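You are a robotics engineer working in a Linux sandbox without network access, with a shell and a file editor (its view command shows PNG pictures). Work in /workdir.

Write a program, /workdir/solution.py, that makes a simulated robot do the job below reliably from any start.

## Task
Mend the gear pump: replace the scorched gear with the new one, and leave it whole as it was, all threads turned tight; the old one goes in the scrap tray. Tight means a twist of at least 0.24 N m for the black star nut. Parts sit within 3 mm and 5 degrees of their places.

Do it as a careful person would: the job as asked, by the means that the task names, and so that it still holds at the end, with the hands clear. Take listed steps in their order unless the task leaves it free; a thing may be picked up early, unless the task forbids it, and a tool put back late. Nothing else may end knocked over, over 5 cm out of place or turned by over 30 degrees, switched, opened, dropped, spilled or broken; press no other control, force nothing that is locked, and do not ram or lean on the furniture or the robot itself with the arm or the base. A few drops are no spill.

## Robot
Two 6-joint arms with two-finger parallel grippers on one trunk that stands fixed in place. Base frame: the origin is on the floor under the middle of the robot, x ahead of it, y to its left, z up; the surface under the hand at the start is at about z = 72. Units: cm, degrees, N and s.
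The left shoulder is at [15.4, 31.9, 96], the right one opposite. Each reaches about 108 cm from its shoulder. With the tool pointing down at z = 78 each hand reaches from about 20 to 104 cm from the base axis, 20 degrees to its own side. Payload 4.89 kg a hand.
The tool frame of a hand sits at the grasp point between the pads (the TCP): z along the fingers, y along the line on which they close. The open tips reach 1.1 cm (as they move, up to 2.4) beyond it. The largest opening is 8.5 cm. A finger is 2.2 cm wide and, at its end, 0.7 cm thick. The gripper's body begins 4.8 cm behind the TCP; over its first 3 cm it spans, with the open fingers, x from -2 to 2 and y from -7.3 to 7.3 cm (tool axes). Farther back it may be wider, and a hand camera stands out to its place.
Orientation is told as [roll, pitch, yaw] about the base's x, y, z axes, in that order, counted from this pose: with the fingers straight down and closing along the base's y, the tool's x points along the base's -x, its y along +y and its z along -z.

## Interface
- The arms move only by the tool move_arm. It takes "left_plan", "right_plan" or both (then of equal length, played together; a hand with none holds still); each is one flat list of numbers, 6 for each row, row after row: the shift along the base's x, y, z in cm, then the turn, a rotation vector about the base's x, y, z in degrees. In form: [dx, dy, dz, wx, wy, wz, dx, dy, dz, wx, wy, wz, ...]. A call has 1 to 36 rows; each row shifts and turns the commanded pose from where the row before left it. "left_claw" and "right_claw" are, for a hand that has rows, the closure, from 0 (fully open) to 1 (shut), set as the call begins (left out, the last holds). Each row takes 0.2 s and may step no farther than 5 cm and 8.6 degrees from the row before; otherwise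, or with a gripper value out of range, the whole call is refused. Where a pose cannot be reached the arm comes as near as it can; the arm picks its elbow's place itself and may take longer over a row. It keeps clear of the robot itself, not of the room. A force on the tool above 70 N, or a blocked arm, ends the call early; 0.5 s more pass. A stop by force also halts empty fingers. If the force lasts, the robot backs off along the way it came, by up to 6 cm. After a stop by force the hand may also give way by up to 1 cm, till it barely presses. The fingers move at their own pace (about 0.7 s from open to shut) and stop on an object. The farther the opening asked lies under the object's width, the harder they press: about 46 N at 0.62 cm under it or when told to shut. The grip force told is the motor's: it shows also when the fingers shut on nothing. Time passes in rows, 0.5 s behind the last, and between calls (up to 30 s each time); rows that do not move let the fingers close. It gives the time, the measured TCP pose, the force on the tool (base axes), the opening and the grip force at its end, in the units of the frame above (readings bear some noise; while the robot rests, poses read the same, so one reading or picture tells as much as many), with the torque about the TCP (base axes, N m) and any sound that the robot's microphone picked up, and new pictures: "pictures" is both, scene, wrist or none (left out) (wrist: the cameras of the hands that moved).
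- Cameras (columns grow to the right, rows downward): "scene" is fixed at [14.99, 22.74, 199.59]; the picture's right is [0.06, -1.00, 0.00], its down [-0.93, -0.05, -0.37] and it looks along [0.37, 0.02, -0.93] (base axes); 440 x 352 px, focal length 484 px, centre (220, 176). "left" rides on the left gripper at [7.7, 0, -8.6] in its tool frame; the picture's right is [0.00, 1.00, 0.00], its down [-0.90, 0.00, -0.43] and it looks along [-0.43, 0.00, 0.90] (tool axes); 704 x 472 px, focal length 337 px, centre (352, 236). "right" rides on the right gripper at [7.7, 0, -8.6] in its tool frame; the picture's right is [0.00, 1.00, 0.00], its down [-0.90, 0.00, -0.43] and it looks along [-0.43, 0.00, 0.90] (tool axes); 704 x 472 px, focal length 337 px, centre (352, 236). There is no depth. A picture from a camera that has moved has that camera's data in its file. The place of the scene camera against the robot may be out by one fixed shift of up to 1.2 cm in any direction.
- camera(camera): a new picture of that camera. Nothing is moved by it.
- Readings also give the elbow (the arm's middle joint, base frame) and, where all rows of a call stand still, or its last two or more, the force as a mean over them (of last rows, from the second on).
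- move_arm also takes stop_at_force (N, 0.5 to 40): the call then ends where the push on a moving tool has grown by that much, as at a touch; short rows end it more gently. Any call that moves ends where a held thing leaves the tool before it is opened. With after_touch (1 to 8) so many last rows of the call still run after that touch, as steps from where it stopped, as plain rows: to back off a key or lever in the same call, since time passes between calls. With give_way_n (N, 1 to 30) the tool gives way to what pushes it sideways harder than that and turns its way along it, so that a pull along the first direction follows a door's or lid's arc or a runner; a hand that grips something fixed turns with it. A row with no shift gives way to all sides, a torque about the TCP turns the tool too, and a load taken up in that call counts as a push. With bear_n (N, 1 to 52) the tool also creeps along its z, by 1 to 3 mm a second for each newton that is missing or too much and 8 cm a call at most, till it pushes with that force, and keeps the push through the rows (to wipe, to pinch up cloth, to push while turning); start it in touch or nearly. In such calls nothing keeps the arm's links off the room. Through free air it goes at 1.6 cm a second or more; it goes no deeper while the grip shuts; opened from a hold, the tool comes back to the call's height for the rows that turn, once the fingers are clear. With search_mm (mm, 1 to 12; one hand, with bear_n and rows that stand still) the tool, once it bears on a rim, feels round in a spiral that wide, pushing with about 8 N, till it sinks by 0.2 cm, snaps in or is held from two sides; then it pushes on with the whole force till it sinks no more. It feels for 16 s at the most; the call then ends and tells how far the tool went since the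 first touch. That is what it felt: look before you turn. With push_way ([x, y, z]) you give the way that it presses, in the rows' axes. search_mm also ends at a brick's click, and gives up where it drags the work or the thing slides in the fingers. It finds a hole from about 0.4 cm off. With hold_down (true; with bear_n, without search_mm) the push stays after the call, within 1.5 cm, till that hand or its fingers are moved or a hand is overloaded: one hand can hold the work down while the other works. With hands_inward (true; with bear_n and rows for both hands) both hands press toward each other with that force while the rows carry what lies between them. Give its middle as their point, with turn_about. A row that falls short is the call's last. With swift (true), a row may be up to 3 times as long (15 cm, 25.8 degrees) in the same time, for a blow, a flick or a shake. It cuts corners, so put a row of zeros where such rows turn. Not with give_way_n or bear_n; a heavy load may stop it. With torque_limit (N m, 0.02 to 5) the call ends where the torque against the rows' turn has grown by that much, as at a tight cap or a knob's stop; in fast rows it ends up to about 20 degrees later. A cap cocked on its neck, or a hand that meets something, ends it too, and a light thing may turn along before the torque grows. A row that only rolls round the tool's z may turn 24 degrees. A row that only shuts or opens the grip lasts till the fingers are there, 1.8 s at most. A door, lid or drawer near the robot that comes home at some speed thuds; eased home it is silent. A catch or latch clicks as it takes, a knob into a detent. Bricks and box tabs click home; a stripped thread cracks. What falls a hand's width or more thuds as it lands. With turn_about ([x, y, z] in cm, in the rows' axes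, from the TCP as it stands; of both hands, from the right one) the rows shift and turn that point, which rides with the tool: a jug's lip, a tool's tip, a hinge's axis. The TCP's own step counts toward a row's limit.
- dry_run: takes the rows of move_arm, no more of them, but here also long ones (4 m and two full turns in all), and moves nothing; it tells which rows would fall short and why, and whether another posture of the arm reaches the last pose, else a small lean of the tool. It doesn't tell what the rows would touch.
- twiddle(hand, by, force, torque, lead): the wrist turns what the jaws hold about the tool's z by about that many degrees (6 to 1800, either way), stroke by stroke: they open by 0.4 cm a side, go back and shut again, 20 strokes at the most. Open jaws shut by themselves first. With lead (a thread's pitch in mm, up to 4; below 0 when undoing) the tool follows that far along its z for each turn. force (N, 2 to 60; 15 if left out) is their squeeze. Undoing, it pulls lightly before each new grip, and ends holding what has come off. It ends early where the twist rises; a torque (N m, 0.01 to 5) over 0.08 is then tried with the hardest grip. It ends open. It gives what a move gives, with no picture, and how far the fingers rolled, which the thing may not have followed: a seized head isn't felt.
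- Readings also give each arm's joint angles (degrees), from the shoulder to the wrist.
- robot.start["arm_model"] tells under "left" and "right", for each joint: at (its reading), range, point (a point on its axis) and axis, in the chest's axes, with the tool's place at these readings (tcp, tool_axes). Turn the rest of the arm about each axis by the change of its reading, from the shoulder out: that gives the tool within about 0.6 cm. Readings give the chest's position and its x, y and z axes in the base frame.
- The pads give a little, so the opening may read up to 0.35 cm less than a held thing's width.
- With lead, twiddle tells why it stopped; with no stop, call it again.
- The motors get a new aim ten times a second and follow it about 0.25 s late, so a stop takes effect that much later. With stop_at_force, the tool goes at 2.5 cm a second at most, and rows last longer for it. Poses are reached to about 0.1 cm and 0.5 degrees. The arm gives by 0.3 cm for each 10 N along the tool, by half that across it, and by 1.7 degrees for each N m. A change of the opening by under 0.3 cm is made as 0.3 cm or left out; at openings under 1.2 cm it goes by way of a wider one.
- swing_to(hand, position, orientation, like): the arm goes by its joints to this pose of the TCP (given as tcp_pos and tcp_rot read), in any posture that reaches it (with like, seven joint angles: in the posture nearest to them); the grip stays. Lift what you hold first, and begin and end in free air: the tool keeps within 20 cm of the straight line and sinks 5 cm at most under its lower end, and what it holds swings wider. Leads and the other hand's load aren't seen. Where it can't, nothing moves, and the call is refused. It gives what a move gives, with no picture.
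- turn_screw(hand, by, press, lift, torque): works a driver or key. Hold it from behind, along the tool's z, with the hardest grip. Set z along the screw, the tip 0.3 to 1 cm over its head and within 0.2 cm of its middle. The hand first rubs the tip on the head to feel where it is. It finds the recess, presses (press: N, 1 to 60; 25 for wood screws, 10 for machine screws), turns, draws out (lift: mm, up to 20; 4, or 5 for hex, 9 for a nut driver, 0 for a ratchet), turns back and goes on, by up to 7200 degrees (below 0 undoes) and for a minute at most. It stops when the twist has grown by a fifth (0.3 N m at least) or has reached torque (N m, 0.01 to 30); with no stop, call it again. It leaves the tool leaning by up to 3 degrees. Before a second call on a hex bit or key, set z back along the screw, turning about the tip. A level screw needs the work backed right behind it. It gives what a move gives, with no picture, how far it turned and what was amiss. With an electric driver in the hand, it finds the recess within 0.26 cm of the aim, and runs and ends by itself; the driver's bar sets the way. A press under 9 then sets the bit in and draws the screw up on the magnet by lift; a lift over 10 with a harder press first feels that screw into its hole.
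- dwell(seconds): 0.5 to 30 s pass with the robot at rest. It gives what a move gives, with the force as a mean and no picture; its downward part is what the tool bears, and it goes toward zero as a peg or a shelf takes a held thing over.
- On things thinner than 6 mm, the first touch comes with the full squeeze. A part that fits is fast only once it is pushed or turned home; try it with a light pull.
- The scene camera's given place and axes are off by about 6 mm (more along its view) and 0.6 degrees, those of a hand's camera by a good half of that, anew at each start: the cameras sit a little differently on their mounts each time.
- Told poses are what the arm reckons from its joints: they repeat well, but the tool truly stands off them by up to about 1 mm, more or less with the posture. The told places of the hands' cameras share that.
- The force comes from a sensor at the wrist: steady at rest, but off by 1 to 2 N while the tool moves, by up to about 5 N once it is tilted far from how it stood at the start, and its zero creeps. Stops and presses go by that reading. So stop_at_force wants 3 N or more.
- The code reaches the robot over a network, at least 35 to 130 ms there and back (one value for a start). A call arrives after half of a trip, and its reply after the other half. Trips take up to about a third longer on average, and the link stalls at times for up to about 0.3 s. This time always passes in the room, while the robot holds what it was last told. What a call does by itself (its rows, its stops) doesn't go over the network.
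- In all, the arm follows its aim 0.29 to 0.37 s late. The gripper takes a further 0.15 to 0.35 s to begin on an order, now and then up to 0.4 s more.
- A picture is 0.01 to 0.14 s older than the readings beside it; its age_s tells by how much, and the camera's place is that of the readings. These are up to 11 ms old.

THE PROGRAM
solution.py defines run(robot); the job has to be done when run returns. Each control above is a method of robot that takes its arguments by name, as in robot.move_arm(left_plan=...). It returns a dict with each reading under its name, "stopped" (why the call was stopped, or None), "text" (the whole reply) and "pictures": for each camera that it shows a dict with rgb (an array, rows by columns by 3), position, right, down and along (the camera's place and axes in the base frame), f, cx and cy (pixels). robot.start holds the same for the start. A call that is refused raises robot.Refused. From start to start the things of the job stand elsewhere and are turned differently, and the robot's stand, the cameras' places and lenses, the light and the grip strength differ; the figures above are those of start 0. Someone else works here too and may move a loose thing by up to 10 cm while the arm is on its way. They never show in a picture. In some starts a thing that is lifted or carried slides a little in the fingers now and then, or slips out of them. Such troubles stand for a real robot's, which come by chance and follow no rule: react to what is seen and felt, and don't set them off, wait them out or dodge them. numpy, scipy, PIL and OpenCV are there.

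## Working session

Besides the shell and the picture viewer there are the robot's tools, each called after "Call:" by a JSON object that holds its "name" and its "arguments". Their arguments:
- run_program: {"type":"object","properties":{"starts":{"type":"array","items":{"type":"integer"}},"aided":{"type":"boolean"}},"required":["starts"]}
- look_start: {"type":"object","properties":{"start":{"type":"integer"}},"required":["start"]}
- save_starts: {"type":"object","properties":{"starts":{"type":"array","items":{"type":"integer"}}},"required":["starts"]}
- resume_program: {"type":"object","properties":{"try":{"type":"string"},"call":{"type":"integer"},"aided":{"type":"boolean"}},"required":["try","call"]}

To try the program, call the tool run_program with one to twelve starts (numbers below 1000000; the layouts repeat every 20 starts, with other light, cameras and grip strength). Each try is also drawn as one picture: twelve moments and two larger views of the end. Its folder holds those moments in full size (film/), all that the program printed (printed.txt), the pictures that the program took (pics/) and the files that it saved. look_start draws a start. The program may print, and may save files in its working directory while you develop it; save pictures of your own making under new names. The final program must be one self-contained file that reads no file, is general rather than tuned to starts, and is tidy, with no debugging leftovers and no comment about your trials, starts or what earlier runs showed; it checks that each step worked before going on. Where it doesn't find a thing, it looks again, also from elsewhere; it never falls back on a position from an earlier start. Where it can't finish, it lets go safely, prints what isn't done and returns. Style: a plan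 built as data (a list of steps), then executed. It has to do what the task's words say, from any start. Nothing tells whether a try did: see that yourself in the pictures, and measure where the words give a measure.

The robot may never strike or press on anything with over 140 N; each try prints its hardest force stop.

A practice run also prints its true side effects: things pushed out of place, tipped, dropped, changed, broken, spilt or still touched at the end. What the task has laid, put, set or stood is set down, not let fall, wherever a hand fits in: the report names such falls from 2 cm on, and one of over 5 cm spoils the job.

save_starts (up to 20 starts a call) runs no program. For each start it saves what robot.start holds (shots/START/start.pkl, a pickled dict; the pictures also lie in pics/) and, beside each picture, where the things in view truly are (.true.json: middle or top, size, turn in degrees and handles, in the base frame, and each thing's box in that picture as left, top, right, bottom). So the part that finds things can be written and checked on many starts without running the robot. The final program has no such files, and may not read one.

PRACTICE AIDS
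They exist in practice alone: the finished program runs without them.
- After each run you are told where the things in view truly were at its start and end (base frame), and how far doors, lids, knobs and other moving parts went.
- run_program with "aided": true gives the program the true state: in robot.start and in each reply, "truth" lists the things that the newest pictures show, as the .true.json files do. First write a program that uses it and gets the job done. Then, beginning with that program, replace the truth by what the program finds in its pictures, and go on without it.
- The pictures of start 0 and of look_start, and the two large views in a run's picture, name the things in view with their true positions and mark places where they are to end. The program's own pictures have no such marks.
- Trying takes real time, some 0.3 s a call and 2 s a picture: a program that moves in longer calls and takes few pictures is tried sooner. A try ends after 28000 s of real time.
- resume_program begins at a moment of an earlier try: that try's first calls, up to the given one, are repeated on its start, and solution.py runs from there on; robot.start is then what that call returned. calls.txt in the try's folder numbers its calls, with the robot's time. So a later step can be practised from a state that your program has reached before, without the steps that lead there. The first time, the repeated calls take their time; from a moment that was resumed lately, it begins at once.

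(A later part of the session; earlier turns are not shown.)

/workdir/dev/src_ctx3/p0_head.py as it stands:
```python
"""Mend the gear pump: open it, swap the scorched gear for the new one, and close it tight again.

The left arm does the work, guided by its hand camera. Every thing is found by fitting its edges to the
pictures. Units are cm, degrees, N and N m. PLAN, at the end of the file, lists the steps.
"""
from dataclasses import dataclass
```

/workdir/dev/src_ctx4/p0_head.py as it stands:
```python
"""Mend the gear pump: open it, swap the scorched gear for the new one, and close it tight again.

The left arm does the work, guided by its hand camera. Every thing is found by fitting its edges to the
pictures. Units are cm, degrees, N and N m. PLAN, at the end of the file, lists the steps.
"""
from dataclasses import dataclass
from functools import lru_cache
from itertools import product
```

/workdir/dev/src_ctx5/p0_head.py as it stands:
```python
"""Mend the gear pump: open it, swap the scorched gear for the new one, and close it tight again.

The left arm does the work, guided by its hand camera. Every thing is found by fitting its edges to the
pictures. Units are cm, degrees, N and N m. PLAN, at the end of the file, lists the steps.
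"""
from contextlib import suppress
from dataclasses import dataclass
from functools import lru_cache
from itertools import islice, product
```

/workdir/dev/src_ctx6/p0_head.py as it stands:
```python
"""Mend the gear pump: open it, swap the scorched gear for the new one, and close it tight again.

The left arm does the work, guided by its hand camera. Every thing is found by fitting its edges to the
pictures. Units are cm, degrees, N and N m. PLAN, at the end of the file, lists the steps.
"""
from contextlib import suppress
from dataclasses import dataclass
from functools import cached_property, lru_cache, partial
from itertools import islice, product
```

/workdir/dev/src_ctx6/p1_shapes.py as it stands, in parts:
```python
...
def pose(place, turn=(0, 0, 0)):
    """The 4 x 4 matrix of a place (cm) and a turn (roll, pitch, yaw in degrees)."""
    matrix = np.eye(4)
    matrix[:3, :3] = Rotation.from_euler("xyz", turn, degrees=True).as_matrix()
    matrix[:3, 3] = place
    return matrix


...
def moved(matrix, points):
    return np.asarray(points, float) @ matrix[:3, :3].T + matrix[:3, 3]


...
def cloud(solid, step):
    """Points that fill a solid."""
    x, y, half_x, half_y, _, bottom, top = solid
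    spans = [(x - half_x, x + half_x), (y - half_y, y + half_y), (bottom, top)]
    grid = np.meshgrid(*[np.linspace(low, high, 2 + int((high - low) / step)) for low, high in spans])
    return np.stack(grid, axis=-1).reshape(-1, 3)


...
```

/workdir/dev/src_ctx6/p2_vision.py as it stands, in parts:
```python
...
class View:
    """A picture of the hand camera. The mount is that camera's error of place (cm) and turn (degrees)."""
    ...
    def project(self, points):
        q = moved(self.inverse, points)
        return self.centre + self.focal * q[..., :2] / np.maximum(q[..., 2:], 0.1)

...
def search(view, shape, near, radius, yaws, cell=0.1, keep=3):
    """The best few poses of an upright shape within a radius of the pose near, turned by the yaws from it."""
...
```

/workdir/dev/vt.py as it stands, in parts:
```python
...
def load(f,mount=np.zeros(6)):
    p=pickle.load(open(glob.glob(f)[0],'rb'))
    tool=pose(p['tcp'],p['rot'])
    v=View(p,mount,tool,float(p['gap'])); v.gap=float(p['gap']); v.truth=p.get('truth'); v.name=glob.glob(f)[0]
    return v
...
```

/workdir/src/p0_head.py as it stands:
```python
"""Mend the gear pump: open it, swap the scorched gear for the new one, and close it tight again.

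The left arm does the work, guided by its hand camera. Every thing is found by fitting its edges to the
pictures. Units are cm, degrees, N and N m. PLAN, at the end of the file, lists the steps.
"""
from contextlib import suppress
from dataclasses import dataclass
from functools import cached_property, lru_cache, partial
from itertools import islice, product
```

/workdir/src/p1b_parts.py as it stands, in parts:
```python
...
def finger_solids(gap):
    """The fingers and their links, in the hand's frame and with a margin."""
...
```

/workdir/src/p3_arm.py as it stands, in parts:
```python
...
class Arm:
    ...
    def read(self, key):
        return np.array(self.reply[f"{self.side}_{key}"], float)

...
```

```bash
cd /workdir; cat > dev/ev2.py <<'EOF'
import sys,glob,re
for d in sorted(glob.glob('/workdir/runs/'+sys.argv[1])):
    print('==',d[-11:]); last=None;n=0
    for l in open(d+'/log.txt'):
        if re.search(r'INJ|= look_round|= choose_grasp -> .*plain=False|MOVED|= set_down',l) or ('!!' in l and not l.startswith('  ')) :
            l=re.sub(r' +',' ',l.strip()); l=re.sub(r'; the commanded pose.*','',l).replace('np.float64','').replace('plain=False','').replace('= choose_grasp -> ','   ').replace('= look_round ->','     lr')
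            l=re.sub(r'\[\d+\.\ds\]|a move was stopped \(stopped in|\(left hand\):|Trouble','',l); l=re.sub(r'rest<\[.*?\]','rest<',l)
            if 'lr True' in l: continue
            if l!=last: print(' ',l[:130]); n+=1
            last=l
            if n>int(sys.argv[2]) if len(sys.argv)>2 else 0: break
EOF
python dev/ev2.py '029_start5[0125]' 26;  python dev/ev2.py '029_start56' 60
```

```text
== 029_start50
  INJ scorched gear at [3. 5.3] -> [([17.6, -2.9, 1.6], 46.0, 115)] gap 0.0
  !! scrap ('the fingers cannot get at the scorched gear')
== 029_start51
  INJ scorched gear at [ 8.3 17.2] -> [([9.2, 21.5, 2.1], 92.0, 117)] gap 0.0
     G<[63.6 47.29 75.75] [ -0. -0. -94.4]> open4.5  rest< [175.5 -62.9 5. ]> yaw-90 
  !! scrap ('the fingers met something on their way to the scorched gear')
     G<[63.61 47.29 75.78] [ 0. -0. -94.4]> open4.5  rest< [175.4 -62.9 5.1]> yaw-90 
  !! scrap ('the fingers met something on their way to the scorched gear')
     G<[63.59 47.29 75.77] [ 0. -0. -94.1]> open4.5  rest< [-118.5 -17.9 -80.5]> yaw-90 
  !! scrap ('the fingers met something on their way to the scorched gear')
     G<[63.6 47.29 75.78] [ 0. -0. -94.2]> open4.5  rest< [-118.5 -17.8 -80.6]> yaw-90 
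  !! scrap ('the fingers met something on their way to the scorched gear')
     G<[63.59 47.28 75.77] [ 0. -0. -94.1]> open4.5  rest< [-118.5 -17.9 -80.5]> yaw-90 
  !! scrap ('the fingers met something on their way to the scorched gear')
     G<[63.61 47.3 75.76] [ -0. -0. -94.1]> open4.5  rest< [-118.5 -17.8 -80.6]> yaw-90 
  !! scrap ('the fingers met something on their way to the scorched gear')
     G<[63.6 47.29 75.78] [ -0. -0. -93.9]> open4.5  rest< [-118.5 -17.7 -80.6]> yaw-90 
  !! scrap ('the fingers met something on their way to the scorched gear')
     G<[63.53 46.03 76.18] [ 0. -37. 85.9]> open4.5  rest< [-30.4 -10.4 72.9]> yaw-90 
  !! scrap ('the fingers met something on their way to the scorched gear')
== 029_start52
  !! take_off (' row 18  the held thing left the tool
  INJ scorched gear at [ 6.6 13.3] -> [([7.2, 10.2, 2.4], -55.0, 32)] gap 0.0
     G<[56.61 30.75 74.98] [ -0. -0. -75.2]> open5.4  rest< [ -0. -0. 161.4]> yaw-90 
  INJ scorched gear at [3.9 7.2] -> [([7.4, 11.2, 1.9], -44.0, 90)] gap 0.0
     G<[57.27 31.47 75.42] [ 0. -37. -133.9]> open5.4  rest< [ 0. -0. 147.6]> yaw-90 
  INJ scorched gear at [ 8. 16.8] -> [([10.1, 25.8, 2.0], -120.0, 117)] gap 0.0
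  MOVED scrap tray [60.0, 42.1, 73.5] [59.7, 41.6, 73.5]
  INJ new gear at [-0. -2.] -> [([-0.3, -1.0, 6.6], -136.0, 74)] gap 0.0
     G<[49.43 18.72 80.66] [ -0. -0. -65.7]> open5.4  rest< [-30.5 -10.3 73. ]> yaw-90 
     G<[38.08 16.47 74.94] [ 0. -20. -106.3]> open5.4  rest< [ -0. -0. -162.2]> yaw-90 
  INJ new gear at [ -2. -17.4] -> [([-1.9, -17.5, 4.3], -97.0, 0)] gap 0.0
     G<[47.68 2.55 78.85] [ -0. -0.4 -83.5]> open3.0  rest< [ 0. 0. -48.9]> yaw-90 
  INJ new gear at [ -2.3 -20.1] -> [([-7.7, -31.3, 2.4], 22.0, 32)] gap 0.0
     G<[ 40.84 -12.3 76.51] [ -0. 32.1 -135.2]> open3.0  rest< [ 0. 0. -127.8]> yaw-90 
== 029_start55
  INJ scorched gear at [ 9.8 20.2] -> [([8.7, 19.1, 2.8], -77.0, 32)] gap 0.0
     G<[66.99 32.99 77. ] [ -0. 32.1 -135.1]> open3.0  rest< [ 0. 0. -90.4]> yaw-90 
  INJ scorched gear at [ 6. 12.] -> [([0.8, 14.5, 1.6], 164.0, 117)] gap 0.0
     G<[60.21 29.31 75.34] [ 0. -27.5 -54. ]> open5.4  rest< [-117. -0.6 90.3]> yaw-90 
     G<[71.35 5.74 75.12] [ 0. -37. -89.6]> open5.4  rest< [ 11. 30.2 -158.9]> yaw-90 
     G<[71.35 6.83 76.64] [ 0. -31.8 -91. ]> open3.0  rest< [ -0. -0. -161.5]> yaw-90 
  INJ scorched gear at [3. 5.3] -> [([9.2, 5.2, 2.5], -132.0, 0)] gap 0.0
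  INJ new gear at [ -2.8 -20.2] -> [([-2.8, -19.9, 4.3], -115.0, 0)] gap 0.0
     G<[56.47 -4.94 78.97] [ -0.5 -0.3 -81. ]> open3.0  rest< [ 0. 0. 37.9]> yaw-90 
  INJ new gear at [-0. -1.8] -> [([0.6, -1.0, 6.6], -48.0, 79)] gap 0.0
     G<[59.6 13.64 80.78] [ -0. -0. -132.3]> open5.4  rest< [ 16.1 28. -148.5]> yaw-90 
  !! put_on OutOfReach('a pose is out of reach')
     G<[66.89 -1.12 76.62] [ -0. -32.6 -82.9]> open3.0  rest< [ 0. 0. -125.6]> yaw-90 
  INJ new gear at [-0.7 -6.1] -> [([5.7, -16.4, 1.6], 49.0, 117)] gap 0.0
  MOVED wooden gear holder [57.3, -2.0, 72.9] [56.9, -3.2, 72.9]
     G<[65.22 -1.45 75.4 ] [ 0. 20. -174.1]> open5.4  rest< [-156.1 -60.2 -27.1]> yaw-90 
     G<[68.13 -4.17 74.96] [ -0. 45. -105.5]> open5.4  rest< [-32. -0.2 -90.3]> yaw-90 
     G<[67.35 -4.85 76.63] [ -0. 31.4 -89.7]> open3.0  rest< [ 0. -0. -54.7]> yaw-90 
== 029_start56
  INJ scorched gear at [ 7.1 14.7] -> [([0.7, -22.8, 1.9], -145.0, 90)] gap 0.0
     G<[41.83 5.1 75.08] [ 0. 37. -55.1]> open3.0  rest< [ 0. 0. 111.6]> yaw-90 
  !! scrap (' row 5  the held thing left the tool
     G<[42.11 11.75 76.66] [ 0. -32.6 -129.4]> open3.0  rest< [ -0. -0. 159.]> yaw-90 
  INJ scorched gear at [ 6.6 13.7] -> [([4.6, 12.7, 2.4], 113.0, 32)] gap 0.0
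     G<[44.66 42.87 75.28] [-0. -0. 23.]> open5.4  rest< [ -0. -0. 161.8]> yaw90 
  INJ scorched gear at [2.5 4.2] -> [([13.7, 2.7, 2.4], -150.0, 32)] gap 0.0
     G<[54.7 33.02 77.15] [-0. 20. 10.4]> open3.0  rest< [ -0. 0. -145.6]> yaw0 
  !! scrap (' row 5  the held thing left the tool
     G<[59.2 23.83 75.4 ] [ 0. -26.3 0.8]> open5.4  rest< [-145.2 56.4 39.9]> yaw-90 
  !! scrap (' row 21  the held thing left the tool
     G<[54.16 25.43 76.67] [ 0. -32.5 -99.1]> open3.0  rest< [ -0. 0. -127.6]> yaw-90 
  !! scrap (' row 5  the held thing left the tool
     G<[47.71 20.09 75.11] [-0. -0. 13.9]> open5.4  rest< [ 0. 0. -163.6]> yaw90 
  INJ new gear at [ 5. -10.2] -> [([6.9, -8.8, 2.4], -83.0, 32)] gap 0.0
     G<[47.78 22.26 76.63] [ -0. -37. -139.7]> open3.0  rest< [ 0. 0. 88.3]> yaw-90 
  INJ new gear at [ 8.7 -16.4] -> [([8.5, -15.8, 2.4], -12.0, 32)] gap 0.0
     G<[48.11 14.25 75.06] [ 0. -20. -69.2]> open5.4  rest< [ 0. -0. -163.7]> yaw-90 
  INJ new gear at [ 0.2 -1.9] -> [([-1.0, -1.6, 6.6], -67.0, 80)] gap 0.0
     G<[36.88 28.83 81.15] [ -0. -0. -12.2]> open3.0  rest< [ 25.2 -20.4 36.5]> yaw0 
     G<[27. 15.82 75.07] [ -0. 20. -173.9]> open5.4  rest< [ 0. 0. 35.6]> yaw-180 
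  !! put_on ('the new gear is not between the fingers')
     G<[26.81 6.24 75.38] [ -0. -20. -71.3]> open5.4  rest< [ -5.9 -31.5 11.1]> yaw-90 
  !! put_on ('the new gear is not in the hand')
     G<[30.21 11.46 76.65] [ 0. 32.1 -40.8]> open3.0  rest< [-0. -0. -0.4]> yaw0 
```

```bash
cd /workdir; grep -m3 -B4 "!! pick Trouble('the fingers met" runs/029_start51/log.txt | cut -c1-220 | head -12; grep -B3 "!! pick Trouble('the fingers met" runs/029_start51/log.txt | tail -4 | cut -c1-220; grep "SNAP" runs/029_start5[012]/log.txt | grep choose | awk '!s[$1]++ || /52.*scorched/'; grep -B8 -m1 "OutOfReach" runs/029_start55/log.txt | cut -c1-200
```

```text
   #282 t502  p[65.12 47.97 85.74] r[   0.     0.  -125.1] F[-0.9 -0.3 -0.5] Tz0.0 g8.52/0.0 
   #283 t503 left_c=0.47 p[63.63 47.31 85.72] r[  0.1   0.1 -94.4] F[-0.7  0.1 -0.6] Tz0.0 g4.52/0.0 
   #284 t506 stop_a=12 left_c=0.47 p[63.64 47.33 80.76] r[  0.    0.  -94.5] F[-0.7 -0.2 -0.2] Tz0.02 g4.52/0.1 
   #285 t510 stop_a=6 p[63.63 47.32 76.52] r[ -0.1   0.  -94.5] F[-1.2  0.2  0.9] Tz0.01 g4.52/0.5  stopped in row 13 (left hand): the force on the tool changed by as much as was asked; the commanded pose now lies on the
  !! pick Trouble('the fingers met something on their way to the scorched gear')
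--
   #327 t574  p[65.17 47.82 85.7 ] r[   0.1   -0.1 -125. ] F[-0.7  0.1 -1. ] Tz0.01 g8.52/0.1 
   #328 t576 left_c=0.47 p[63.62 47.26 85.69] r[  0.1   0.  -94.1] F[ 0.  -0.3 -0.5] Tz0.02 g4.52/0.1 
   #329 t579 stop_a=12 left_c=0.47 p[63.64 47.26 80.78] r[  0.1   0.  -94.2] F[-0.5 -0.3 -0.3] Tz0.03 g4.52/0.1 
   #330 t583 stop_a=6 p[63.63 47.27 76.5 ] r[ -0.1  -0.1 -94.2] F[-1.3 -0.2  0.9] Tz0.02 g4.52/0.2  stopped in row 13 (left hand): the force on the tool changed by as much as was asked; the commanded pose now lies on the
  !! pick Trouble('the fingers met something on their way to the scorched gear')
--
   #601 t1028 left_c=0.47 p[63.23 42.98 86.02] r[  0.1 -37.   85.8] F[-0.7 -0.1 -0.5] Tz-0.06 g4.52/0.0 
   #602 t1031 stop_a=12 left_c=0.47 p[63.28 43.   80.22] r[  0.1 -37.   85.8] F[-0.2 -0.3  0.1] Tz-0.01 g4.52/0.2 
   #603 t1034 stop_a=6 p[63.49 45.86 76.61] r[  0.2 -37.   85.7] F[-0.8  0.3  1.2] Tz-0.11 g4.52/0.1  stopped in row 13 (left hand): the force on the tool changed by as much as was asked; the commanded pose now lies on t
  !! pick Trouble('the fingers met something on their way to the scorched gear')
runs/029_start50/log.txt:   SNAP s02 choose_grasp:scorched gear lastpic v046
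runs/029_start51/log.txt:  SNAP s02 choose_grasp:scorched gear lastpic v044
runs/029_start52/log.txt:   SNAP s03 choose_grasp:scorched gear lastpic v051
runs/029_start52/log.txt:   SNAP s05 choose_grasp:scorched gear lastpic v070
runs/029_start52/log.txt:  SNAP s07 choose_grasp:scorched gear lastpic v089
    = locate_in_hand( LOOSE_GEAR <[ 2.01 -0.   -2.7 ] [  67.4   60.6 -109.9]>) -> (<[ 1.93  0.13 -2.7 ] [  64.2   64.3 -113.6]>, 0.55) [37.1s]
   = see_grip -> True [37.1s]
   #800 t1701 stop_a=12 p[67.39 -4.63 78.54] r[ -3.   47.1 -88.6] F[-0.8  0.2  0.5] Tz-0.14 g3.55/43.1 HELD [-0.4   0.18 -2.25] yaw -23.0 tilt 32
   #801 t1703 stop_a=5 p[67.43 -4.61 76.29] r[ -3.   47.1 -88.6] F[-1.5 -0.5  0.8] Tz-0.22 g3.55/43.1 HELD [-0.42  0.14 -2.35] yaw -23.0 tilt 32
   #802 t1705 stop_a=4 p[67.44 -4.62 75.68] r[ -3.   47.1 -88.6] F[-1.3 -0.3  1.7] Tz-0.22 g3.55/43.4 HELD [-0.44  0.23 -2.34] yaw -23.0 tilt 32 stopped in row 8 (left hand): the force on the tool cha
   > release()
    #803 t1707 left_c=0.36 p[67.44 -4.62 75.68] r[ -3.   47.1 -88.6] F[-1.5 -0.1  1. ] Tz-0.21 g5.4/0.0 
    #804 t1708  p[67.41 -5.57 76.69] r[ -2.9  47.  -88.6] F[-1.4 -0.2  0.7] Tz-0.22 g5.4/0.1  left hand out of reach, approached as far as the arm can: row 2 (row 2: joint 3 at its end (1 is at the sh
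   !! release OutOfReach('a pose is out of reach')
```

```bash
cd /workdir; cat > solution.py <<'EOF'
import numpy as np
def run(robot):
    def show(tag,r):
        T=[(t['name'][:6],t['centre'],t['yaw'],t.get('tilt')) for t in r.get('truth') or [] if t['name'] in('scorched gear','scrap tray') and 'centre' in t]
        print(tag,r['left_tcp_pos'],r['left_ft_force'],r['left_torque'],r['left_finger_gap'],T)
    r=robot.move_arm(left_plan=[0,0,-.5,0,0,0]*7+[0]*18,pictures="wrist"); show('a',r)
    for k in range(6):
        r=robot.move_arm(left_plan=[0,0,-.25,0,0,0]+[0]*18,pictures="wrist"); show(k,r)
        if r['left_ft_force'][2]>12: break
EOF
```

```text
(no output)
```

Call:
{"name": "resume_program", "arguments": {"try": "runs/029_start51", "call": 284, "aided": true}}

```text
start 51: the program ran to its end; ended at 518 s after 7 calls; force stops 0; side effects: gp scrap is still touched; gp worn was dropped, not set down; picture: runs/030_start51/film.png
truly, at the start (base frame, cm): new gear middle [61.6, 13.4, 75.5], turned -70.0 degrees; bronze wear plate middle [54.5, 25.0, 78.6], turned -90.0 degrees; gear pump cover middle [54.5, 25.0, 80.3], turned -90.0 degrees; black star nut middle [54.5, 29.7, 82.3], turned -90.0 degrees; black star nut middle [54.5, 20.3, 82.3], turned -90.0 degrees; scrap top [65.0, 47.0, 72.4], turned -90.0 degrees; wooden gear holder middle [61.6, 13.4, 72.9], turned -70.0 degrees; thin blue hose middle [43.5, -17.7, 72.4]; thin blue hose middle [54.2, -17.7, 72.4]
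truly, at the end (base frame, cm): steel drive gear middle [54.5, 26.6, 78.3], turned -90.0 degrees; new gear middle [61.6, 13.4, 75.5], turned -70.0 degrees; bronze wear plate middle [50.6, 7.0, 72.4], turned -90.0 degrees; gear pump cover middle [48.5, 45.1, 73.3], turned -90.0 degrees; black star nut middle [68.5, 31.0, 73.0], turned -171.0 degrees; black star nut middle [68.6, 23.0, 73.0], turned -161.0 degrees; scorched gear middle [63.6, 46.5, 74.0], turned 92.0 degrees; scrap top [65.0, 46.7, 72.4], turned -89.0 degrees; scrap tray middle [65.0, 46.7, 73.5], turned -89.0 degrees; gear pump leaflet middle [85.1, 32.6, 85.3], turned -88.0 degrees; wooden gear holder middle [61.6, 13.4, 72.9], turned -70.0 degrees
a [63.64, 47.34, 77.23] [-1.1, -0.4, 0.1] [0.05, -0.15, 0.01] 4.52 [('scorch', [63.6, 46.5, 74.0], 92.0, 117), ('scrap ', [65.0, 46.7, 73.5], -89.0, 0)]
0 [63.65, 47.33, 77.04] [-1.0, 0.2, -0.2] [-0.03, -0.13, 0.02] 4.52 [('scorch', [63.6, 46.5, 74.0], 92.0, 117), ('scrap ', [65.0, 46.7, 73.5], -89.0, 0)]
1 [63.64, 47.33, 76.74] [-0.9, -0.2, 0.3] [0.02, -0.11, 0.02] 4.52 [('scorch', [63.6, 46.5, 74.0], 92.0, 117), ('scrap ', [65.0, 46.7, 73.5], -89.0, 0)]
2 [63.64, 47.33, 76.54] [-0.6, 0.3, -0.2] [-0.03, -0.08, 0.02] 4.52 [('scorch', [63.6, 46.5, 74.0], 92.0, 117), ('scrap ', [65.0, 46.7, 73.5], -89.0, 0)]
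3 [63.68, 47.33, 76.49] [-1.0, -0.9, 5.9] [0.05, 0.11, 0.02] 4.56 [('scorch', [63.6, 46.5, 74.0], 92.0, 117), ('scrap ', [65.0, 46.7, 73.5], -89.0, 0)]
4 [63.69, 47.34, 76.47] [-1.8, -1.0, 11.7] [-0.01, 0.32, 0.03] 4.6 [('scorch', [63.6, 46.5, 74.0], 92.0, 117), ('scrap ', [65.0, 46.7, 73.5], -89.0, 0)]
5 [63.7, 47.34, 76.46] [-0.6, -0.6, 16.2] [0.0, 0.43, 0.03] 4.6 [('scorch', [63.6, 46.5, 74.0], 92.0, 117), ('scrap ', [65.0, 46.7, 73.5], -89.0, 0)]
```

```bash
cd /workdir; ls runs/030_start51/pics | tail -4; cat > /tmp/c.py <<'EOF'
exec(open('/workdir/dev/vt.py').read())
import json
f=sorted(glob.glob('/workdir/runs/030_start51/pics/*left.png'))[-1]; J=json.load(open(f[:-4]+'.json')); print(J)
p0=pickle.load(open('/workdir/runs/029_start51/v044.pkl','rb'))
pic=dict(J); pic['rgb']=np.array(Image.open(f).convert('RGB'))
v=View(pic,p0['mount'],pose((63.7,47.34,76.46),(-.1,0,-94.5)),4.6)
S=2; im=Image.fromarray(np.clip(255*(v.rgb/255)**.6,0,255).astype(np.uint8)).resize((704*S,472*S),Image.BICUBIC); d=ImageDraw.Draw(im)
for s,c in zip(finger_solids(4.6)[:3],('lime','yellow','cyan')):
    P=(v.project(moved(v.hand,cloud(s,99)))+.5)*S
    for i in range(8):
        for k in range(i):
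            if bin(i^k).count('1')==1: d.line([*P[i],*P[k]],fill=c)
im.crop((200,300,1250,944)).save('/workdir/view/m1.png')
EOF
python /tmp/c.py
```

```text
332_left.json
332_left.png
333_left.json
333_left.png
{'position': [64.42, 54.99, 85.03], 'right': [0.9969, -0.0775, -0.0104], 'down': [-0.0655, -0.9005, 0.43], 'along': [-0.0427, -0.428, -0.9028], 'f': 336.9, 'cx': 352.0, 'cy': 236.0, 'age_s': 0.022}
```

View /workdir/view/m1.png

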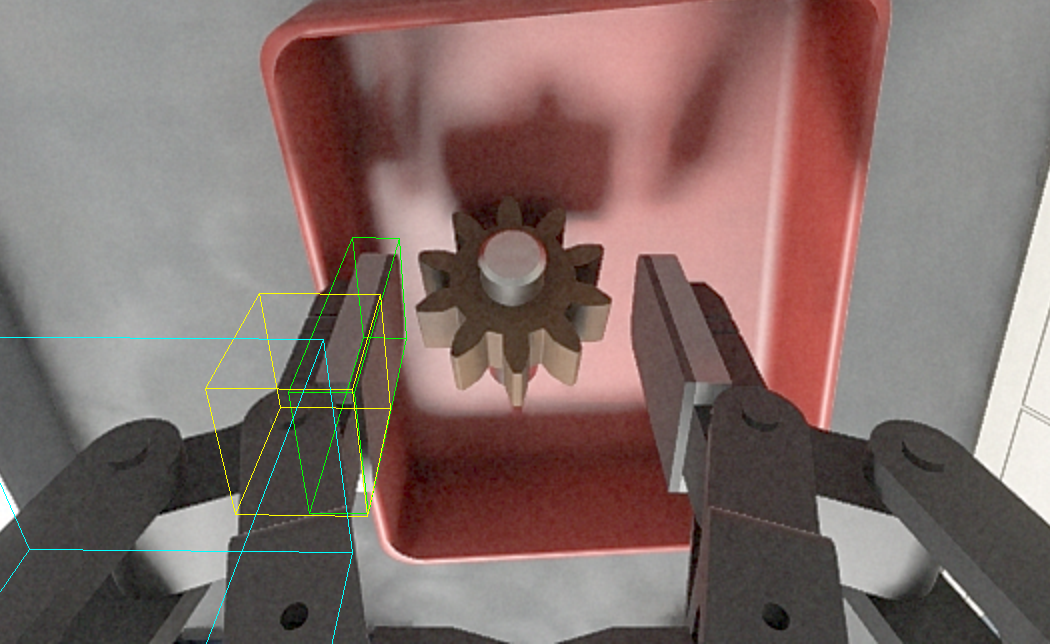

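```bash
cd /workdir; cat >> /tmp/c.py <<'EOF'
eye=moved(np.linalg.inv(v.hand),v.camera[:3,3])
def back(px,x):
    u=(np.array(px)+(200,300))/2-.5; r=np.linalg.inv(v.hand)[:3,:3]@v.camera[:3,:3]@np.r_[(u-v.centre)/v.focal,1]; return eye+r*(x-eye[0])/r[0]
for n,px,xs in [('pad tip in',(638,255),[-1.1]),('pad tip out',(672,255),[-1.1]),('pad top out',(730,381),[-1.1]),('back low',(690,283),[-.5,-.65,-.8]),('back low out',(712,287),[-.5,-.65,-.8]),('back ch',(724,298),[-.5,-.65,-.8]),('back top',(772,395),[-.5,-.65,-.8]),('joint',(800,420),[-1.35,-1.95]),('link',(835,545),[-1.35,-1.95]),('outer joint',(870,445),[-1.35]),('outer joint',(905,420),[-1.35]),('outer joint',(960,440),[-1.35])]:
    print(n,[back(px,x) for x in xs])
EOF
python /tmp/c.py | tail -12
```

```text
pad tip in [array([-1.1  ,  2.238, -1.894])]
pad tip out [array([-1.1  ,  2.874, -1.904])]
pad top out [array([-1.1  ,  2.975,  1.425])]
back low [array([-0.5  ,  3.275, -1.87 ]), array([-0.65 ,  3.204, -1.652]), array([-0.8  ,  3.133, -1.433])]
back low out [array([-0.5  ,  3.658, -1.745]), array([-0.65 ,  3.58 , -1.529]), array([-0.8  ,  3.501, -1.313])]
back ch [array([-0.5  ,  3.785, -1.399]), array([-0.65 ,  3.703, -1.19 ]), array([-0.8  ,  3.622, -0.981])]
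back top [array([-0.5  ,  3.803,  1.057]), array([-0.65 ,  3.722,  1.216]), array([-0.8  ,  3.64 ,  1.375])]
joint [array([-1.35 ,  3.543,  2.394]), array([-1.95 ,  3.198,  2.99 ])]
link [array([-1.35 ,  3.24 ,  4.116]), array([-1.95 ,  2.922,  4.553])]
outer joint [array([-1.35 ,  4.243,  2.788])]
outer joint [array([-1.35 ,  4.886,  2.378])]
outer joint [array([-1.35 ,  5.393,  2.696])]
```

```bash
cd /workdir; grep -h "blocked" runs/023_*/log.txt | grep "#" | cut -c1-130 | head -6; grep -l blocked runs/023_*/log.txt; for f in $(grep -l blocked runs/023_*/log.txt); do tail -1 $f; done; python - <<'EOF'
import pickle,numpy as np
s=pickle.load(open('/workdir/shots/0/start.pkl','rb'))
m=s['arm_model']['left']; 
for k,v in m.items() if isinstance(m,dict) else enumerate(m): print(k,v)
EOF
```

```text
   #208 t382  p[47.01 30.82 91.36] r[  0.1 -41.3 -88.3] F[-1.4  0.8 -2.5] Tz0.15 g5.18/37.2 HELD [-1.5  -0.03 -2.49] yaw -88.0 til
  #210 t385  p[46.67 30.78 92.89] r[ -0.2 -41.3 -88.3] F[-1.3  0.7 -2.2] Tz0.13 g5.18/37.9 HELD [-1.41  0.02 -2.48] yaw -87.0 tilt
   #212 t387  p[46.67 30.12 92.74] r[  0.1 -43.4 -89.3] F[-1.   1.  -1.8] Tz0.12 g5.18/37.1 HELD [-1.5   0.02 -2.49] yaw -89.0 til
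   #215 t391  p[46.76 29.59 92.62] r[  0.2 -44.7 -89.7] F[-1.   0.8 -2.3] Tz0.11 g5.18/37.7 HELD [-1.49  0.03 -2.49] yaw -90.0 til
   #218 t394  p[46.48 28.96 92.46] r[  0.2 -47.2 -90.9] F[-0.9  1.1 -2.4] Tz0.12 g5.18/37.4 HELD [-1.44  0.02 -2.51] yaw -91.0 til
   #221 t398  p[46.59 28.47 92.42] r[  0.1 -48.  -90.9] F[-1.1  0.6 -2.3] Tz0.15 g5.18/37.8 HELD [-1.44  0.02 -2.47] yaw -90.0 til
runs/023_start29/log.txt
 END mount [-0.4  -0.01  0.48  0.03  0.22  0.19] pump <[54.47 14.9  71.96] [  0.   0. -90.]>
at [-42.62, -18.59, 0.01, 109.72, 91.18, 90.01, -42.61]
range [[-170.0, 170.0], [-95.0, 112.0], [0.0, 0.0], [2.0, 164.0], [-66.0, 273.0], [-170.0, 170.0], [-175.0, 175.0]]
point [[6.0, 42.0, 0.0], [15.34, 31.84, 0.0], [15.34, 31.84, 0.0], [-3.5, 32.31, 40.28], [25.34, 58.85, 39.51], [33.94, 49.5, 39.51], [41.31, 56.28, 29.51]]
axis [[0.0, 0.0, -1.0], [-0.6771, 0.7359, 0.0], [0.0, 0.0, 0.0], [-0.6771, 0.7359, 0.0], [0.6771, -0.7359, 0.0], [0.7359, 0.6771, 0.0008], [-0.0004, -0.0007, 1.0]]
slides [False, False, False, False, False, False, False]
tcp [41.31, 56.29, 15.31]
tool_axes [[-1.0, -0.0002, -0.0004], [-0.0002, 1.0, 0.0007], [0.0004, 0.0007, -1.0]]
```

```bash
cd /workdir; for s in 55 56; do echo == $s; n=$(grep -n "> inspect_pocket" runs/029_start$s/log.txt | head -1 | cut -d: -f1); sed -n "$((n-34)),$((n-1))p" runs/029_start$s/log.txt | grep "#\|> set_down\|> pick" | grep -v PIC| cut -c1-170; done; echo; for s in 54 55 56; do echo $s; grep "heard" runs/029_start$s/log.txt | sed 's/F\[.*heard/heard/' | cut -c1-110; done
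```

```text
== 55
   #598 t1250 stop_a=6 p[68.51 20.19 77.14] r[ -0.1   0.1 -90. ] F[ 0.2 -0.3  0.5] Tz0.0 g3.55/0.0 
   #600 t1251 left_c=1.00 p[68.5  20.19 77.14] r[ -0.1   0.1 -90. ] F[-0.3 -0.3  0.2] Tz0.01 g1.2/45.6 HELD [-0.01  0.   -2.64] yaw -132.0 tilt 0
   #601 t1253 stop_a=20 p[68.46 20.18 79.13] r[ -0.1   0.1 -90. ] F[-0.5 -0.5 -0.4] Tz0.0 g1.2/46.7 HELD [-0.02  0.04 -2.63] yaw -132.0 tilt 0
   #602 t1255  p[68.46 20.18 88.43] r[ -0.1   0.1 -90. ] F[-0.2  0.  -1.1] Tz0.0 g1.2/45.2 HELD [-0.02  0.04 -2.63] yaw -132.0 tilt 0
   #603 t1257  p[71.25 38.4  89.  ] r[ -0.1   0.1 -90. ] F[-0.3 -0.6 -0.7] Tz-0.01 g1.2/45.6 HELD [-0.1   0.05 -2.6 ] yaw -132.0 tilt 0
  > set_down( <[69.89 37.28 72.37] [ 0.  -0.  89.7]>)
   #605 t1258  p[69.87 37.35 88.41] r[  0.    0.1 -84.9] F[-0.1 -0.1  0. ] Tz0.01 g1.2/45.3 HELD [-0.04  0.03 -2.61] yaw -126.0 tilt 0
   #606 t1262 stop_a=12 p[69.89 37.33 80.52] r[  0.    0.1 -85. ] F[-0.1 -0.4 -0.6] Tz0.0 g1.2/45.8 HELD [-0.06  0.12 -2.62] yaw -126.0 tilt 0
   #608 t1263 stop_a=12 p[69.89 37.33 80.5 ] r[  0.    0.1 -84.5] F[-0.2 -0.5  0. ] Tz0.0 g1.2/45.8 HELD [-0.05  0.12 -2.6 ] yaw -126.0 tilt 0
   #609 t1265 stop_a=5 p[69.91 37.31 78.34] r[  0.    0.1 -84.5] F[-0.2 -0.5 -0.1] Tz-0.01 g1.2/45.2 HELD [-0.08  0.1  -2.64] yaw -126.0 tilt 0
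   #610 t1267 stop_a=4 p[69.95 37.32 77.51] r[  0.    0.1 -84.5] F[-0.1 -0.4  0.7] Tz0.01 g1.2/46.1 HELD [-0.07  0.06 -2.61] yaw -126.0 tilt 0 stopped in row 9 (left hand
    #611 t1269 left_c=0.59 p[69.95 37.32 77.51] r[  0.    0.1 -84.5] F[-0.4 -0.7  0.2] Tz0.0 g3.55/0.0 
    #612 t1270  p[69.89 37.31 83.52] r[  0.    0.1 -84.5] F[ 0.1 -0.1 -0.4] Tz-0.01 g3.55/0.1 
    #613 t1272  p[69.88 37.32 85.77] r[  0.    0.1 -84.5] F[-0.1 -0.9 -0.1] Tz-0.01 g3.55/0.0 
    #614 t1273 left_c=0.59 p[69.88 37.32 85.77] r[  0.    0.1 -90.1] F[ 0.3 -0.4 -0.2] Tz-0.02 g3.55/0.1 
    #615 t1274 stop_a=12 left_c=0.59 p[69.9  37.31 83.57] r[  0.    0.1 -90.1] F[ 0.1 -0.7 -0.1] Tz0.01 g3.55/0.1 
== 56
   #819 t1660 stop_a=20 p[53.67 19.95 79.19] r[  0.    0.  -89.9] F[-1.6  0.7 -2.5] Tz-0.01 g1.21/42.4 HELD [-0.05 -0.07 -2.69] yaw 179.0 tilt 0
   #820 t1662  p[53.63 19.96 88.48] r[  0.    0.  -89.9] F[-0.6  0.4 -2.9] Tz-0.01 g1.21/42.5 HELD [-0.04 -0.03 -2.68] yaw 179.0 tilt 0
   #821 t1664  p[49.88 52.18 88.99] r[  0.    0.1 -89.9] F[ 0.3 -0.7 -1.5] Tz-0.01 g1.21/42.8 HELD [-0.02 -0.08 -2.69] yaw 175.0 tilt 0
   #823 t1668  p[51.93 52.2  99.01] r[-0.1  5.  -0.1] F[-0.9  0.9 -2.1] Tz0.0 g1.21/43.2 HELD [-0.09 -0.1  -2.73] yaw -95.0 tilt 5
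  > set_down( <[49.96 52.51 72.41] [ 0.  -0.  89.3]>)
   #825 t1672  p[49.97 52.51 88.67] r[   0.     0.  -107.3] F[ 0.3  0.4 -1.5] Tz0.0 g1.21/42.5 HELD [ 0.03 -0.06 -2.67] yaw 157.0 tilt 0
   #826 t1676 stop_a=12 p[49.93 52.49 80.56] r[   0.     0.  -107.3] F[-0.2  0.8 -1.5] Tz0.01 g1.21/43.3 HELD [-0.   -0.03 -2.66] yaw 157.0 tilt 0
   #828 t1685 stop_a=12 p[49.93 52.5  80.51] r[   0.     0.  -104.4] F[-0.3 -0.1 -1. ] Tz0.0 g1.21/42.8 HELD [ 0.01 -0.03 -2.61] yaw 160.0 tilt 0
   #829 t1686 stop_a=5 p[49.95 52.52 78.31] r[   0.     0.  -104.5] F[-0.1  0.5 -1.7] Tz-0.01 g1.21/43.2 HELD [ 0.03 -0.04 -2.71] yaw 160.0 tilt 0
   #830 t1689 stop_a=4 p[49.93 52.48 77.58] r[   0.     0.  -104.5] F[-0.7  0.1 -0.2] Tz0.01 g1.21/42.9 HELD [-0.01 -0.03 -2.68] yaw 160.0 tilt 0 stopped in row 8 (left h
    #831 t1690 left_c=0.59 p[49.93 52.48 77.58] r[   0.     0.  -104.5] F[-0.6  0.5 -1.1] Tz0.0 g3.55/0.1 
    #832 t1692  p[49.91 52.49 83.55] r[   0.     0.  -104.4] F[-0.4  0.3 -1.8] Tz-0.01 g3.55/0.0 
    #833 t1693  p[49.91 52.48 85.82] r[   0.     0.  -104.5] F[-0.7  0.3 -1.8] Tz-0.02 g3.55/0.1 
    #834 t1694 left_c=0.59 p[49.92 52.48 85.86] r[  0.    0.  -89.7] F[-1.  -0.2 -2.4] Tz-0.01 g3.55/0.0 
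    #835 t1696 stop_a=12 left_c=0.59 p[49.9  52.48 83.58] r[  0.    0.  -89.7] F[-0.6  0.4 -1.8] Tz0.0 g3.55/0.0 

54
 #225 t391 left_c=0.78 p[46.33 28.31 88.48] r[  0.   -0.1 -90.1] heard: thud
 #492 t1032 left_c=0.78 p[49.27 35.43 88.52] r[  0.   -0.1 -89.9] heard: thud
 #596 t1321 left_c=0.78 p[44.41  5.86 88.41] r[ -0.1   0.  -89.9] heard: thud
55
 #222 t389 left_c=0.78 p[69.11 35.14 88.44] r[  0.1  -0.1 -90.1] heard: thud
 #336 t633 left_c=0.78 p[65.38 27.   88.49] r[  0.   0. -90.] heard: thud
 #631 t1294 left_c=0.78 p[56.63 -5.19 88.5 ] r[ -0.1  -0.1 -90.1] heard: thud
 #903 t1915 left_c=0.78 p[58.75  8.76 88.39] r[ -0.1  -0.1 -90.3] heard: thud
56
 #401 t769 left_c=0.78 p[46.15 43.75 88.53] r[  0.    0.2 -89.7] heard: thud
 #858 t1719 left_c=0.78 p[44.52 19.77 88.44] r[  0.   -0.1 -89.7] heard: thud
 #972 t1978 left_c=0.78 p[48.27 13.66 88.53] r[  0.   -0.1 -89.7] heard: thud
```

```bash
cd /workdir; python dev/ev2.py '029_start54' 40; for d in runs/029_start5[456] runs/028_start5[23]; do echo $d; grep -A1 "> release" $d/log.txt | grep "#" | awk '{print $1}' | tr '\n' ' '; echo; done
```

```text
== 029_start54
  INJ scorched gear at [ 6.7 13.3] -> [([9.3, 8.1, 1.6], 153.0, 117)] gap 0.0
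     G<[49.27 22.56 75.75] [ -0. 45. -64.4]> open5.4  rest< [ 11.7 -30. -22.5]> yaw90 
     G<[27.66 17.37 77.61] [ 0. -0. -92.4]> open3.0  rest< [-0. -0. 19.3]> yaw-90 
  INJ scorched gear at [ 0.5 -0.4] -> [([0.2, -2.0, 7.1], -173.0, 38)] gap 0.0
     G<[39.36 13.58 80.77] [ -0. 0. -53.9]> open5.4  rest< [-0. 0. 56.1]> yaw90 
  INJ scorched gear at [ 9.7 20.5] -> [([9.6, 20.4, 2.9], -10.0, 0)] gap 0.0
     G<[49.29 35.36 77.58] [ -0. 0.3 -99.3]> open3.0  rest< [ 0. 0. -162.9]> yaw-90 
  INJ new gear at [ 4.8 -9.1] -> [([3.0, -18.0, 1.9], -32.0, 90)] gap 0.0
  MOVED wooden gear holder [48.5, -0.5, 72.9] [49.0, -0.6, 72.9]
     G<[42.51 -3.33 74.81] [ -0. 53. -122.5]> open5.4  rest< [ -0. 0. -177.7]> yaw90 
  INJ new gear at [ 2.2 -5. ] -> [([14.9, -11.2, 2.4], 82.0, 32)] gap 0.0
     G<[54.51 3.72 75.01] [ -0. 20. -156.3]> open5.4  rest< [ 0. -0. 54.1]> yaw-90 
  INJ new gear at [ 8.6 -14.4] -> [([8.5, -14.3, 4.3], 147.0, 0)] gap 0.0
     G<[48.12 0.63 78.99] [ 0.3 -0. -96.3]> open3.0  rest< [ -0. -0. -116.3]> yaw-90 
runs/029_start54
#97 #165 #186 #207 #289 #334 #369 #441 #476 #544 #576 #656 #689 #757 #787 #853 #885 
runs/029_start55
#96 #162 #183 #204 #288 #320 #407 #462 #512 #544 #611 #691 #722 #803 #857 #889 #968 #1020 #1070 #1102 
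runs/029_start56
#96 #162 #183 #204 #351 #385 #467 #504 #708 #794 #831 #926 #958 #1035 #1065 #1146 #1193 #1350 #1380 
runs/028_start52
#96 #162 #183 #204 #283 #378 #410 #493 #544 #587 #619 #727 #762 
runs/028_start53
#96 #162 #183 #204 #287 #339 #389 #421 #498 #530 #611 #643 #712 
```

```bash
cd /workdir; printf 'def run(robot):\n    robot.dwell(seconds=1)\n' > solution.py
```

```text
(no output)
```

Call:
{"name": "resume_program", "arguments": {"try": "runs/029_start55", "call": 322, "aided": true}}

```text
start 55: the program ran to its end; ended at 617 s after 1 calls; force stops 0; side effects: gp worn was dropped, not set down; picture: runs/031_start55/film.png
truly, at the start (base frame, cm): new gear middle [57.3, -2.0, 75.5], turned -113.0 degrees; bronze wear plate middle [59.5, 15.0, 78.6], turned -90.0 degrees; gear pump cover middle [59.5, 15.0, 80.3], turned -90.0 degrees; black star nut middle [59.5, 19.7, 82.3], turned -90.0 degrees; black star nut middle [59.5, 10.3, 82.3], turned -90.0 degrees; scrap top [70.0, 37.0, 72.4], turned -90.0 degrees; wooden gear holder middle [57.3, -2.0, 72.9], turned -113.0 degrees; thin blue hose middle [59.2, -27.7, 72.4]; thin blue hose middle [48.5, -27.7, 72.4]; thin blue hose middle [69.9, -27.7, 72.4]; scrap tray middle [70.0, 37.0, 73.5], turned -90.0 degrees; gear pump leaflet middle [87.9, 20.2, 85.3], turned -92.0 degrees
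truly, at the end (base frame, cm): steel drive gear middle [59.5, 16.6, 78.3], turned -90.0 degrees; new gear middle [57.3, -2.0, 75.5], turned -113.0 degrees; bronze wear plate middle [53.5, 37.1, 72.4], turned -90.0 degrees; gear pump cover middle [43.4, 33.0, 73.3], turned -90.0 degrees; black star nut middle [73.4, 21.0, 73.0], turned -161.0 degrees; black star nut middle [73.4, 13.0, 73.0], turned -153.0 degrees; scorched gear middle [70.0, 37.3, 74.9], turned -18.0 degrees; scrap top [70.0, 37.0, 72.4], turned -90.0 degrees; scrap tray middle [70.0, 37.0, 73.5], turned -90.0 degrees; gear pump leaflet middle [87.9, 20.2, 85.3], turned -92.0 degrees; wooden gear holder middle [57.3, -2.0, 72.9], turned -113.0 degrees; blue hose coupler middle [46.2, -38.2, 72.8], turned -127.0 degrees
```

Call:
{"name": "resume_program", "arguments": {"try": "runs/029_start55", "call": 546, "aided": true}}

```text
start 55: the program ran to its end; ended at 1130 s after 1 calls; force stops 0; side effects: gp worn was dropped, not set down; picture: runs/032_start55/film.png
truly, at the start (base frame, cm): new gear middle [57.3, -2.0, 75.5], turned -113.0 degrees; bronze wear plate middle [59.5, 15.0, 78.6], turned -90.0 degrees; gear pump cover middle [59.5, 15.0, 80.3], turned -90.0 degrees; black star nut middle [59.5, 19.7, 82.3], turned -90.0 degrees; black star nut middle [59.5, 10.3, 82.3], turned -90.0 degrees; scrap top [70.0, 37.0, 72.4], turned -90.0 degrees; wooden gear holder middle [57.3, -2.0, 72.9], turned -113.0 degrees; thin blue hose middle [59.2, -27.7, 72.4]; thin blue hose middle [48.5, -27.7, 72.4]; thin blue hose middle [69.9, -27.7, 72.4]; scrap tray middle [70.0, 37.0, 73.5], turned -90.0 degrees; gear pump leaflet middle [87.9, 20.2, 85.3], turned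 -92.0 degrees
truly, at the end (base frame, cm): steel drive gear middle [59.5, 16.6, 78.3], turned -90.0 degrees; new gear middle [57.3, -2.0, 75.5], turned -113.0 degrees; bronze wear plate middle [53.5, 37.1, 72.4], turned -90.0 degrees; gear pump cover middle [43.4, 33.0, 73.3], turned -90.0 degrees; black star nut middle [73.4, 21.0, 73.0], turned -161.0 degrees; black star nut middle [73.4, 13.0, 73.0], turned -153.0 degrees; scorched gear middle [70.0, 37.2, 74.9], turned -126.0 degrees; scrap top [70.0, 37.0, 72.4], turned -90.0 degrees; scrap tray middle [70.0, 37.0, 73.5], turned -90.0 degrees; gear pump leaflet middle [87.9, 20.2, 85.3], turned -92.0 degrees; wooden gear holder middle [57.3, -2.0, 72.9], turned -113.0 degrees; blue hose coupler middle [46.2, -38.2, 72.8], turned -127.0 degrees
```

Call:
{"name": "resume_program", "arguments": {"try": "runs/029_start55", "call": 232, "aided": true}}

```text
start 55: the program ran to its end; ended at 408 s after 1 calls; force stops 0; side effects: gp worn was dropped, not set down; picture: runs/033_start55/film.png
truly, at the start (base frame, cm): new gear middle [57.3, -2.0, 75.5], turned -113.0 degrees; bronze wear plate middle [59.5, 15.0, 78.6], turned -90.0 degrees; gear pump cover middle [59.5, 15.0, 80.3], turned -90.0 degrees; black star nut middle [59.5, 19.7, 82.3], turned -90.0 degrees; black star nut middle [59.5, 10.3, 82.3], turned -90.0 degrees; scrap top [70.0, 37.0, 72.4], turned -90.0 degrees; wooden gear holder middle [57.3, -2.0, 72.9], turned -113.0 degrees; thin blue hose middle [59.2, -27.7, 72.4]; thin blue hose middle [48.5, -27.7, 72.4]; thin blue hose middle [69.9, -27.7, 72.4]; scrap tray middle [70.0, 37.0, 73.5], turned -90.0 degrees; gear pump leaflet middle [87.9,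 20.2, 85.3], turned -92.0 degrees
truly, at the end (base frame, cm): steel drive gear middle [59.5, 16.6, 78.3], turned -90.0 degrees; new gear middle [57.3, -2.0, 75.5], turned -113.0 degrees; bronze wear plate middle [53.5, 37.1, 72.4], turned -90.0 degrees; gear pump cover middle [43.4, 33.0, 73.3], turned -90.0 degrees; black star nut middle [73.4, 21.0, 73.0], turned -161.0 degrees; black star nut middle [73.4, 13.0, 73.0], turned -153.0 degrees; scrap top [70.0, 37.0, 72.4], turned -90.0 degrees; wooden gear holder middle [57.3, -2.0, 72.9], turned -113.0 degrees; blue hose coupler middle [46.2, -38.2, 72.8], turned -127.0 degrees; thin blue hose middle [59.2, -27.7, 72.4]; thin blue hose middle [48.5, -27.7, 72.4]
```

Call:
{"name": "resume_program", "arguments": {"try": "runs/029_start54", "call": 235, "aided": true}}

```text
start 54: the program ran to its end; ended at 410 s after 1 calls; force stops 0; side effects: gp worn was dropped, not set down; picture: runs/034_start54/film.png
truly, at the start (base frame, cm): new gear middle [48.5, -0.5, 75.5], turned -119.0 degrees; bronze wear plate middle [39.5, 15.0, 78.6], turned -90.0 degrees; gear pump cover middle [39.5, 15.0, 80.3], turned -90.0 degrees; black star nut middle [39.5, 19.7, 82.3], turned -90.0 degrees; black star nut middle [39.5, 10.3, 82.3], turned -90.0 degrees; scrap top [50.0, 37.0, 72.4], turned -90.0 degrees; gear pump leaflet middle [68.8, 11.4, 85.3], turned -93.0 degrees; wooden gear holder middle [48.5, -0.5, 72.9], turned -119.0 degrees; scrap tray middle [50.0, 37.0, 73.5], turned -90.0 degrees
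truly, at the end (base frame, cm): steel drive gear middle [39.5, 16.6, 78.3], turned -90.0 degrees; new gear middle [48.5, -0.5, 75.5], turned -119.0 degrees; bronze wear plate middle [35.5, -3.0, 72.4], turned -90.0 degrees; gear pump cover middle [37.5, 39.0, 73.3], turned -90.0 degrees; black star nut middle [53.5, 21.0, 73.0], turned -157.0 degrees; black star nut middle [53.5, 13.0, 73.0], turned -145.0 degrees; scrap top [50.0, 37.1, 72.4], turned -90.0 degrees; wooden gear holder middle [48.5, -0.5, 72.9], turned -119.0 degrees; blue hose coupler middle [30.8, -38.2, 72.8], turned -146.0 degrees; blue hose coupler middle [26.2, -38.2, 72.8], turned -127.0 degrees; blue hose coupler middle [36.9, -38.2, 72.8], turned -127.0 degrees; blue hose coupler middle [41.5, -38.2, 72.8], turned -146.0 degrees; gear pump leaflet middle [68.8, 11.4, 85.3], turned -93.0 degrees; thin blue hose middle [39.2, -27.7, 72.4]; hose chart middle [66.9, -60.0, 85.3], turned -90.0 degrees; thin blue hose middle [28.5, -27.7, 72.4]
```

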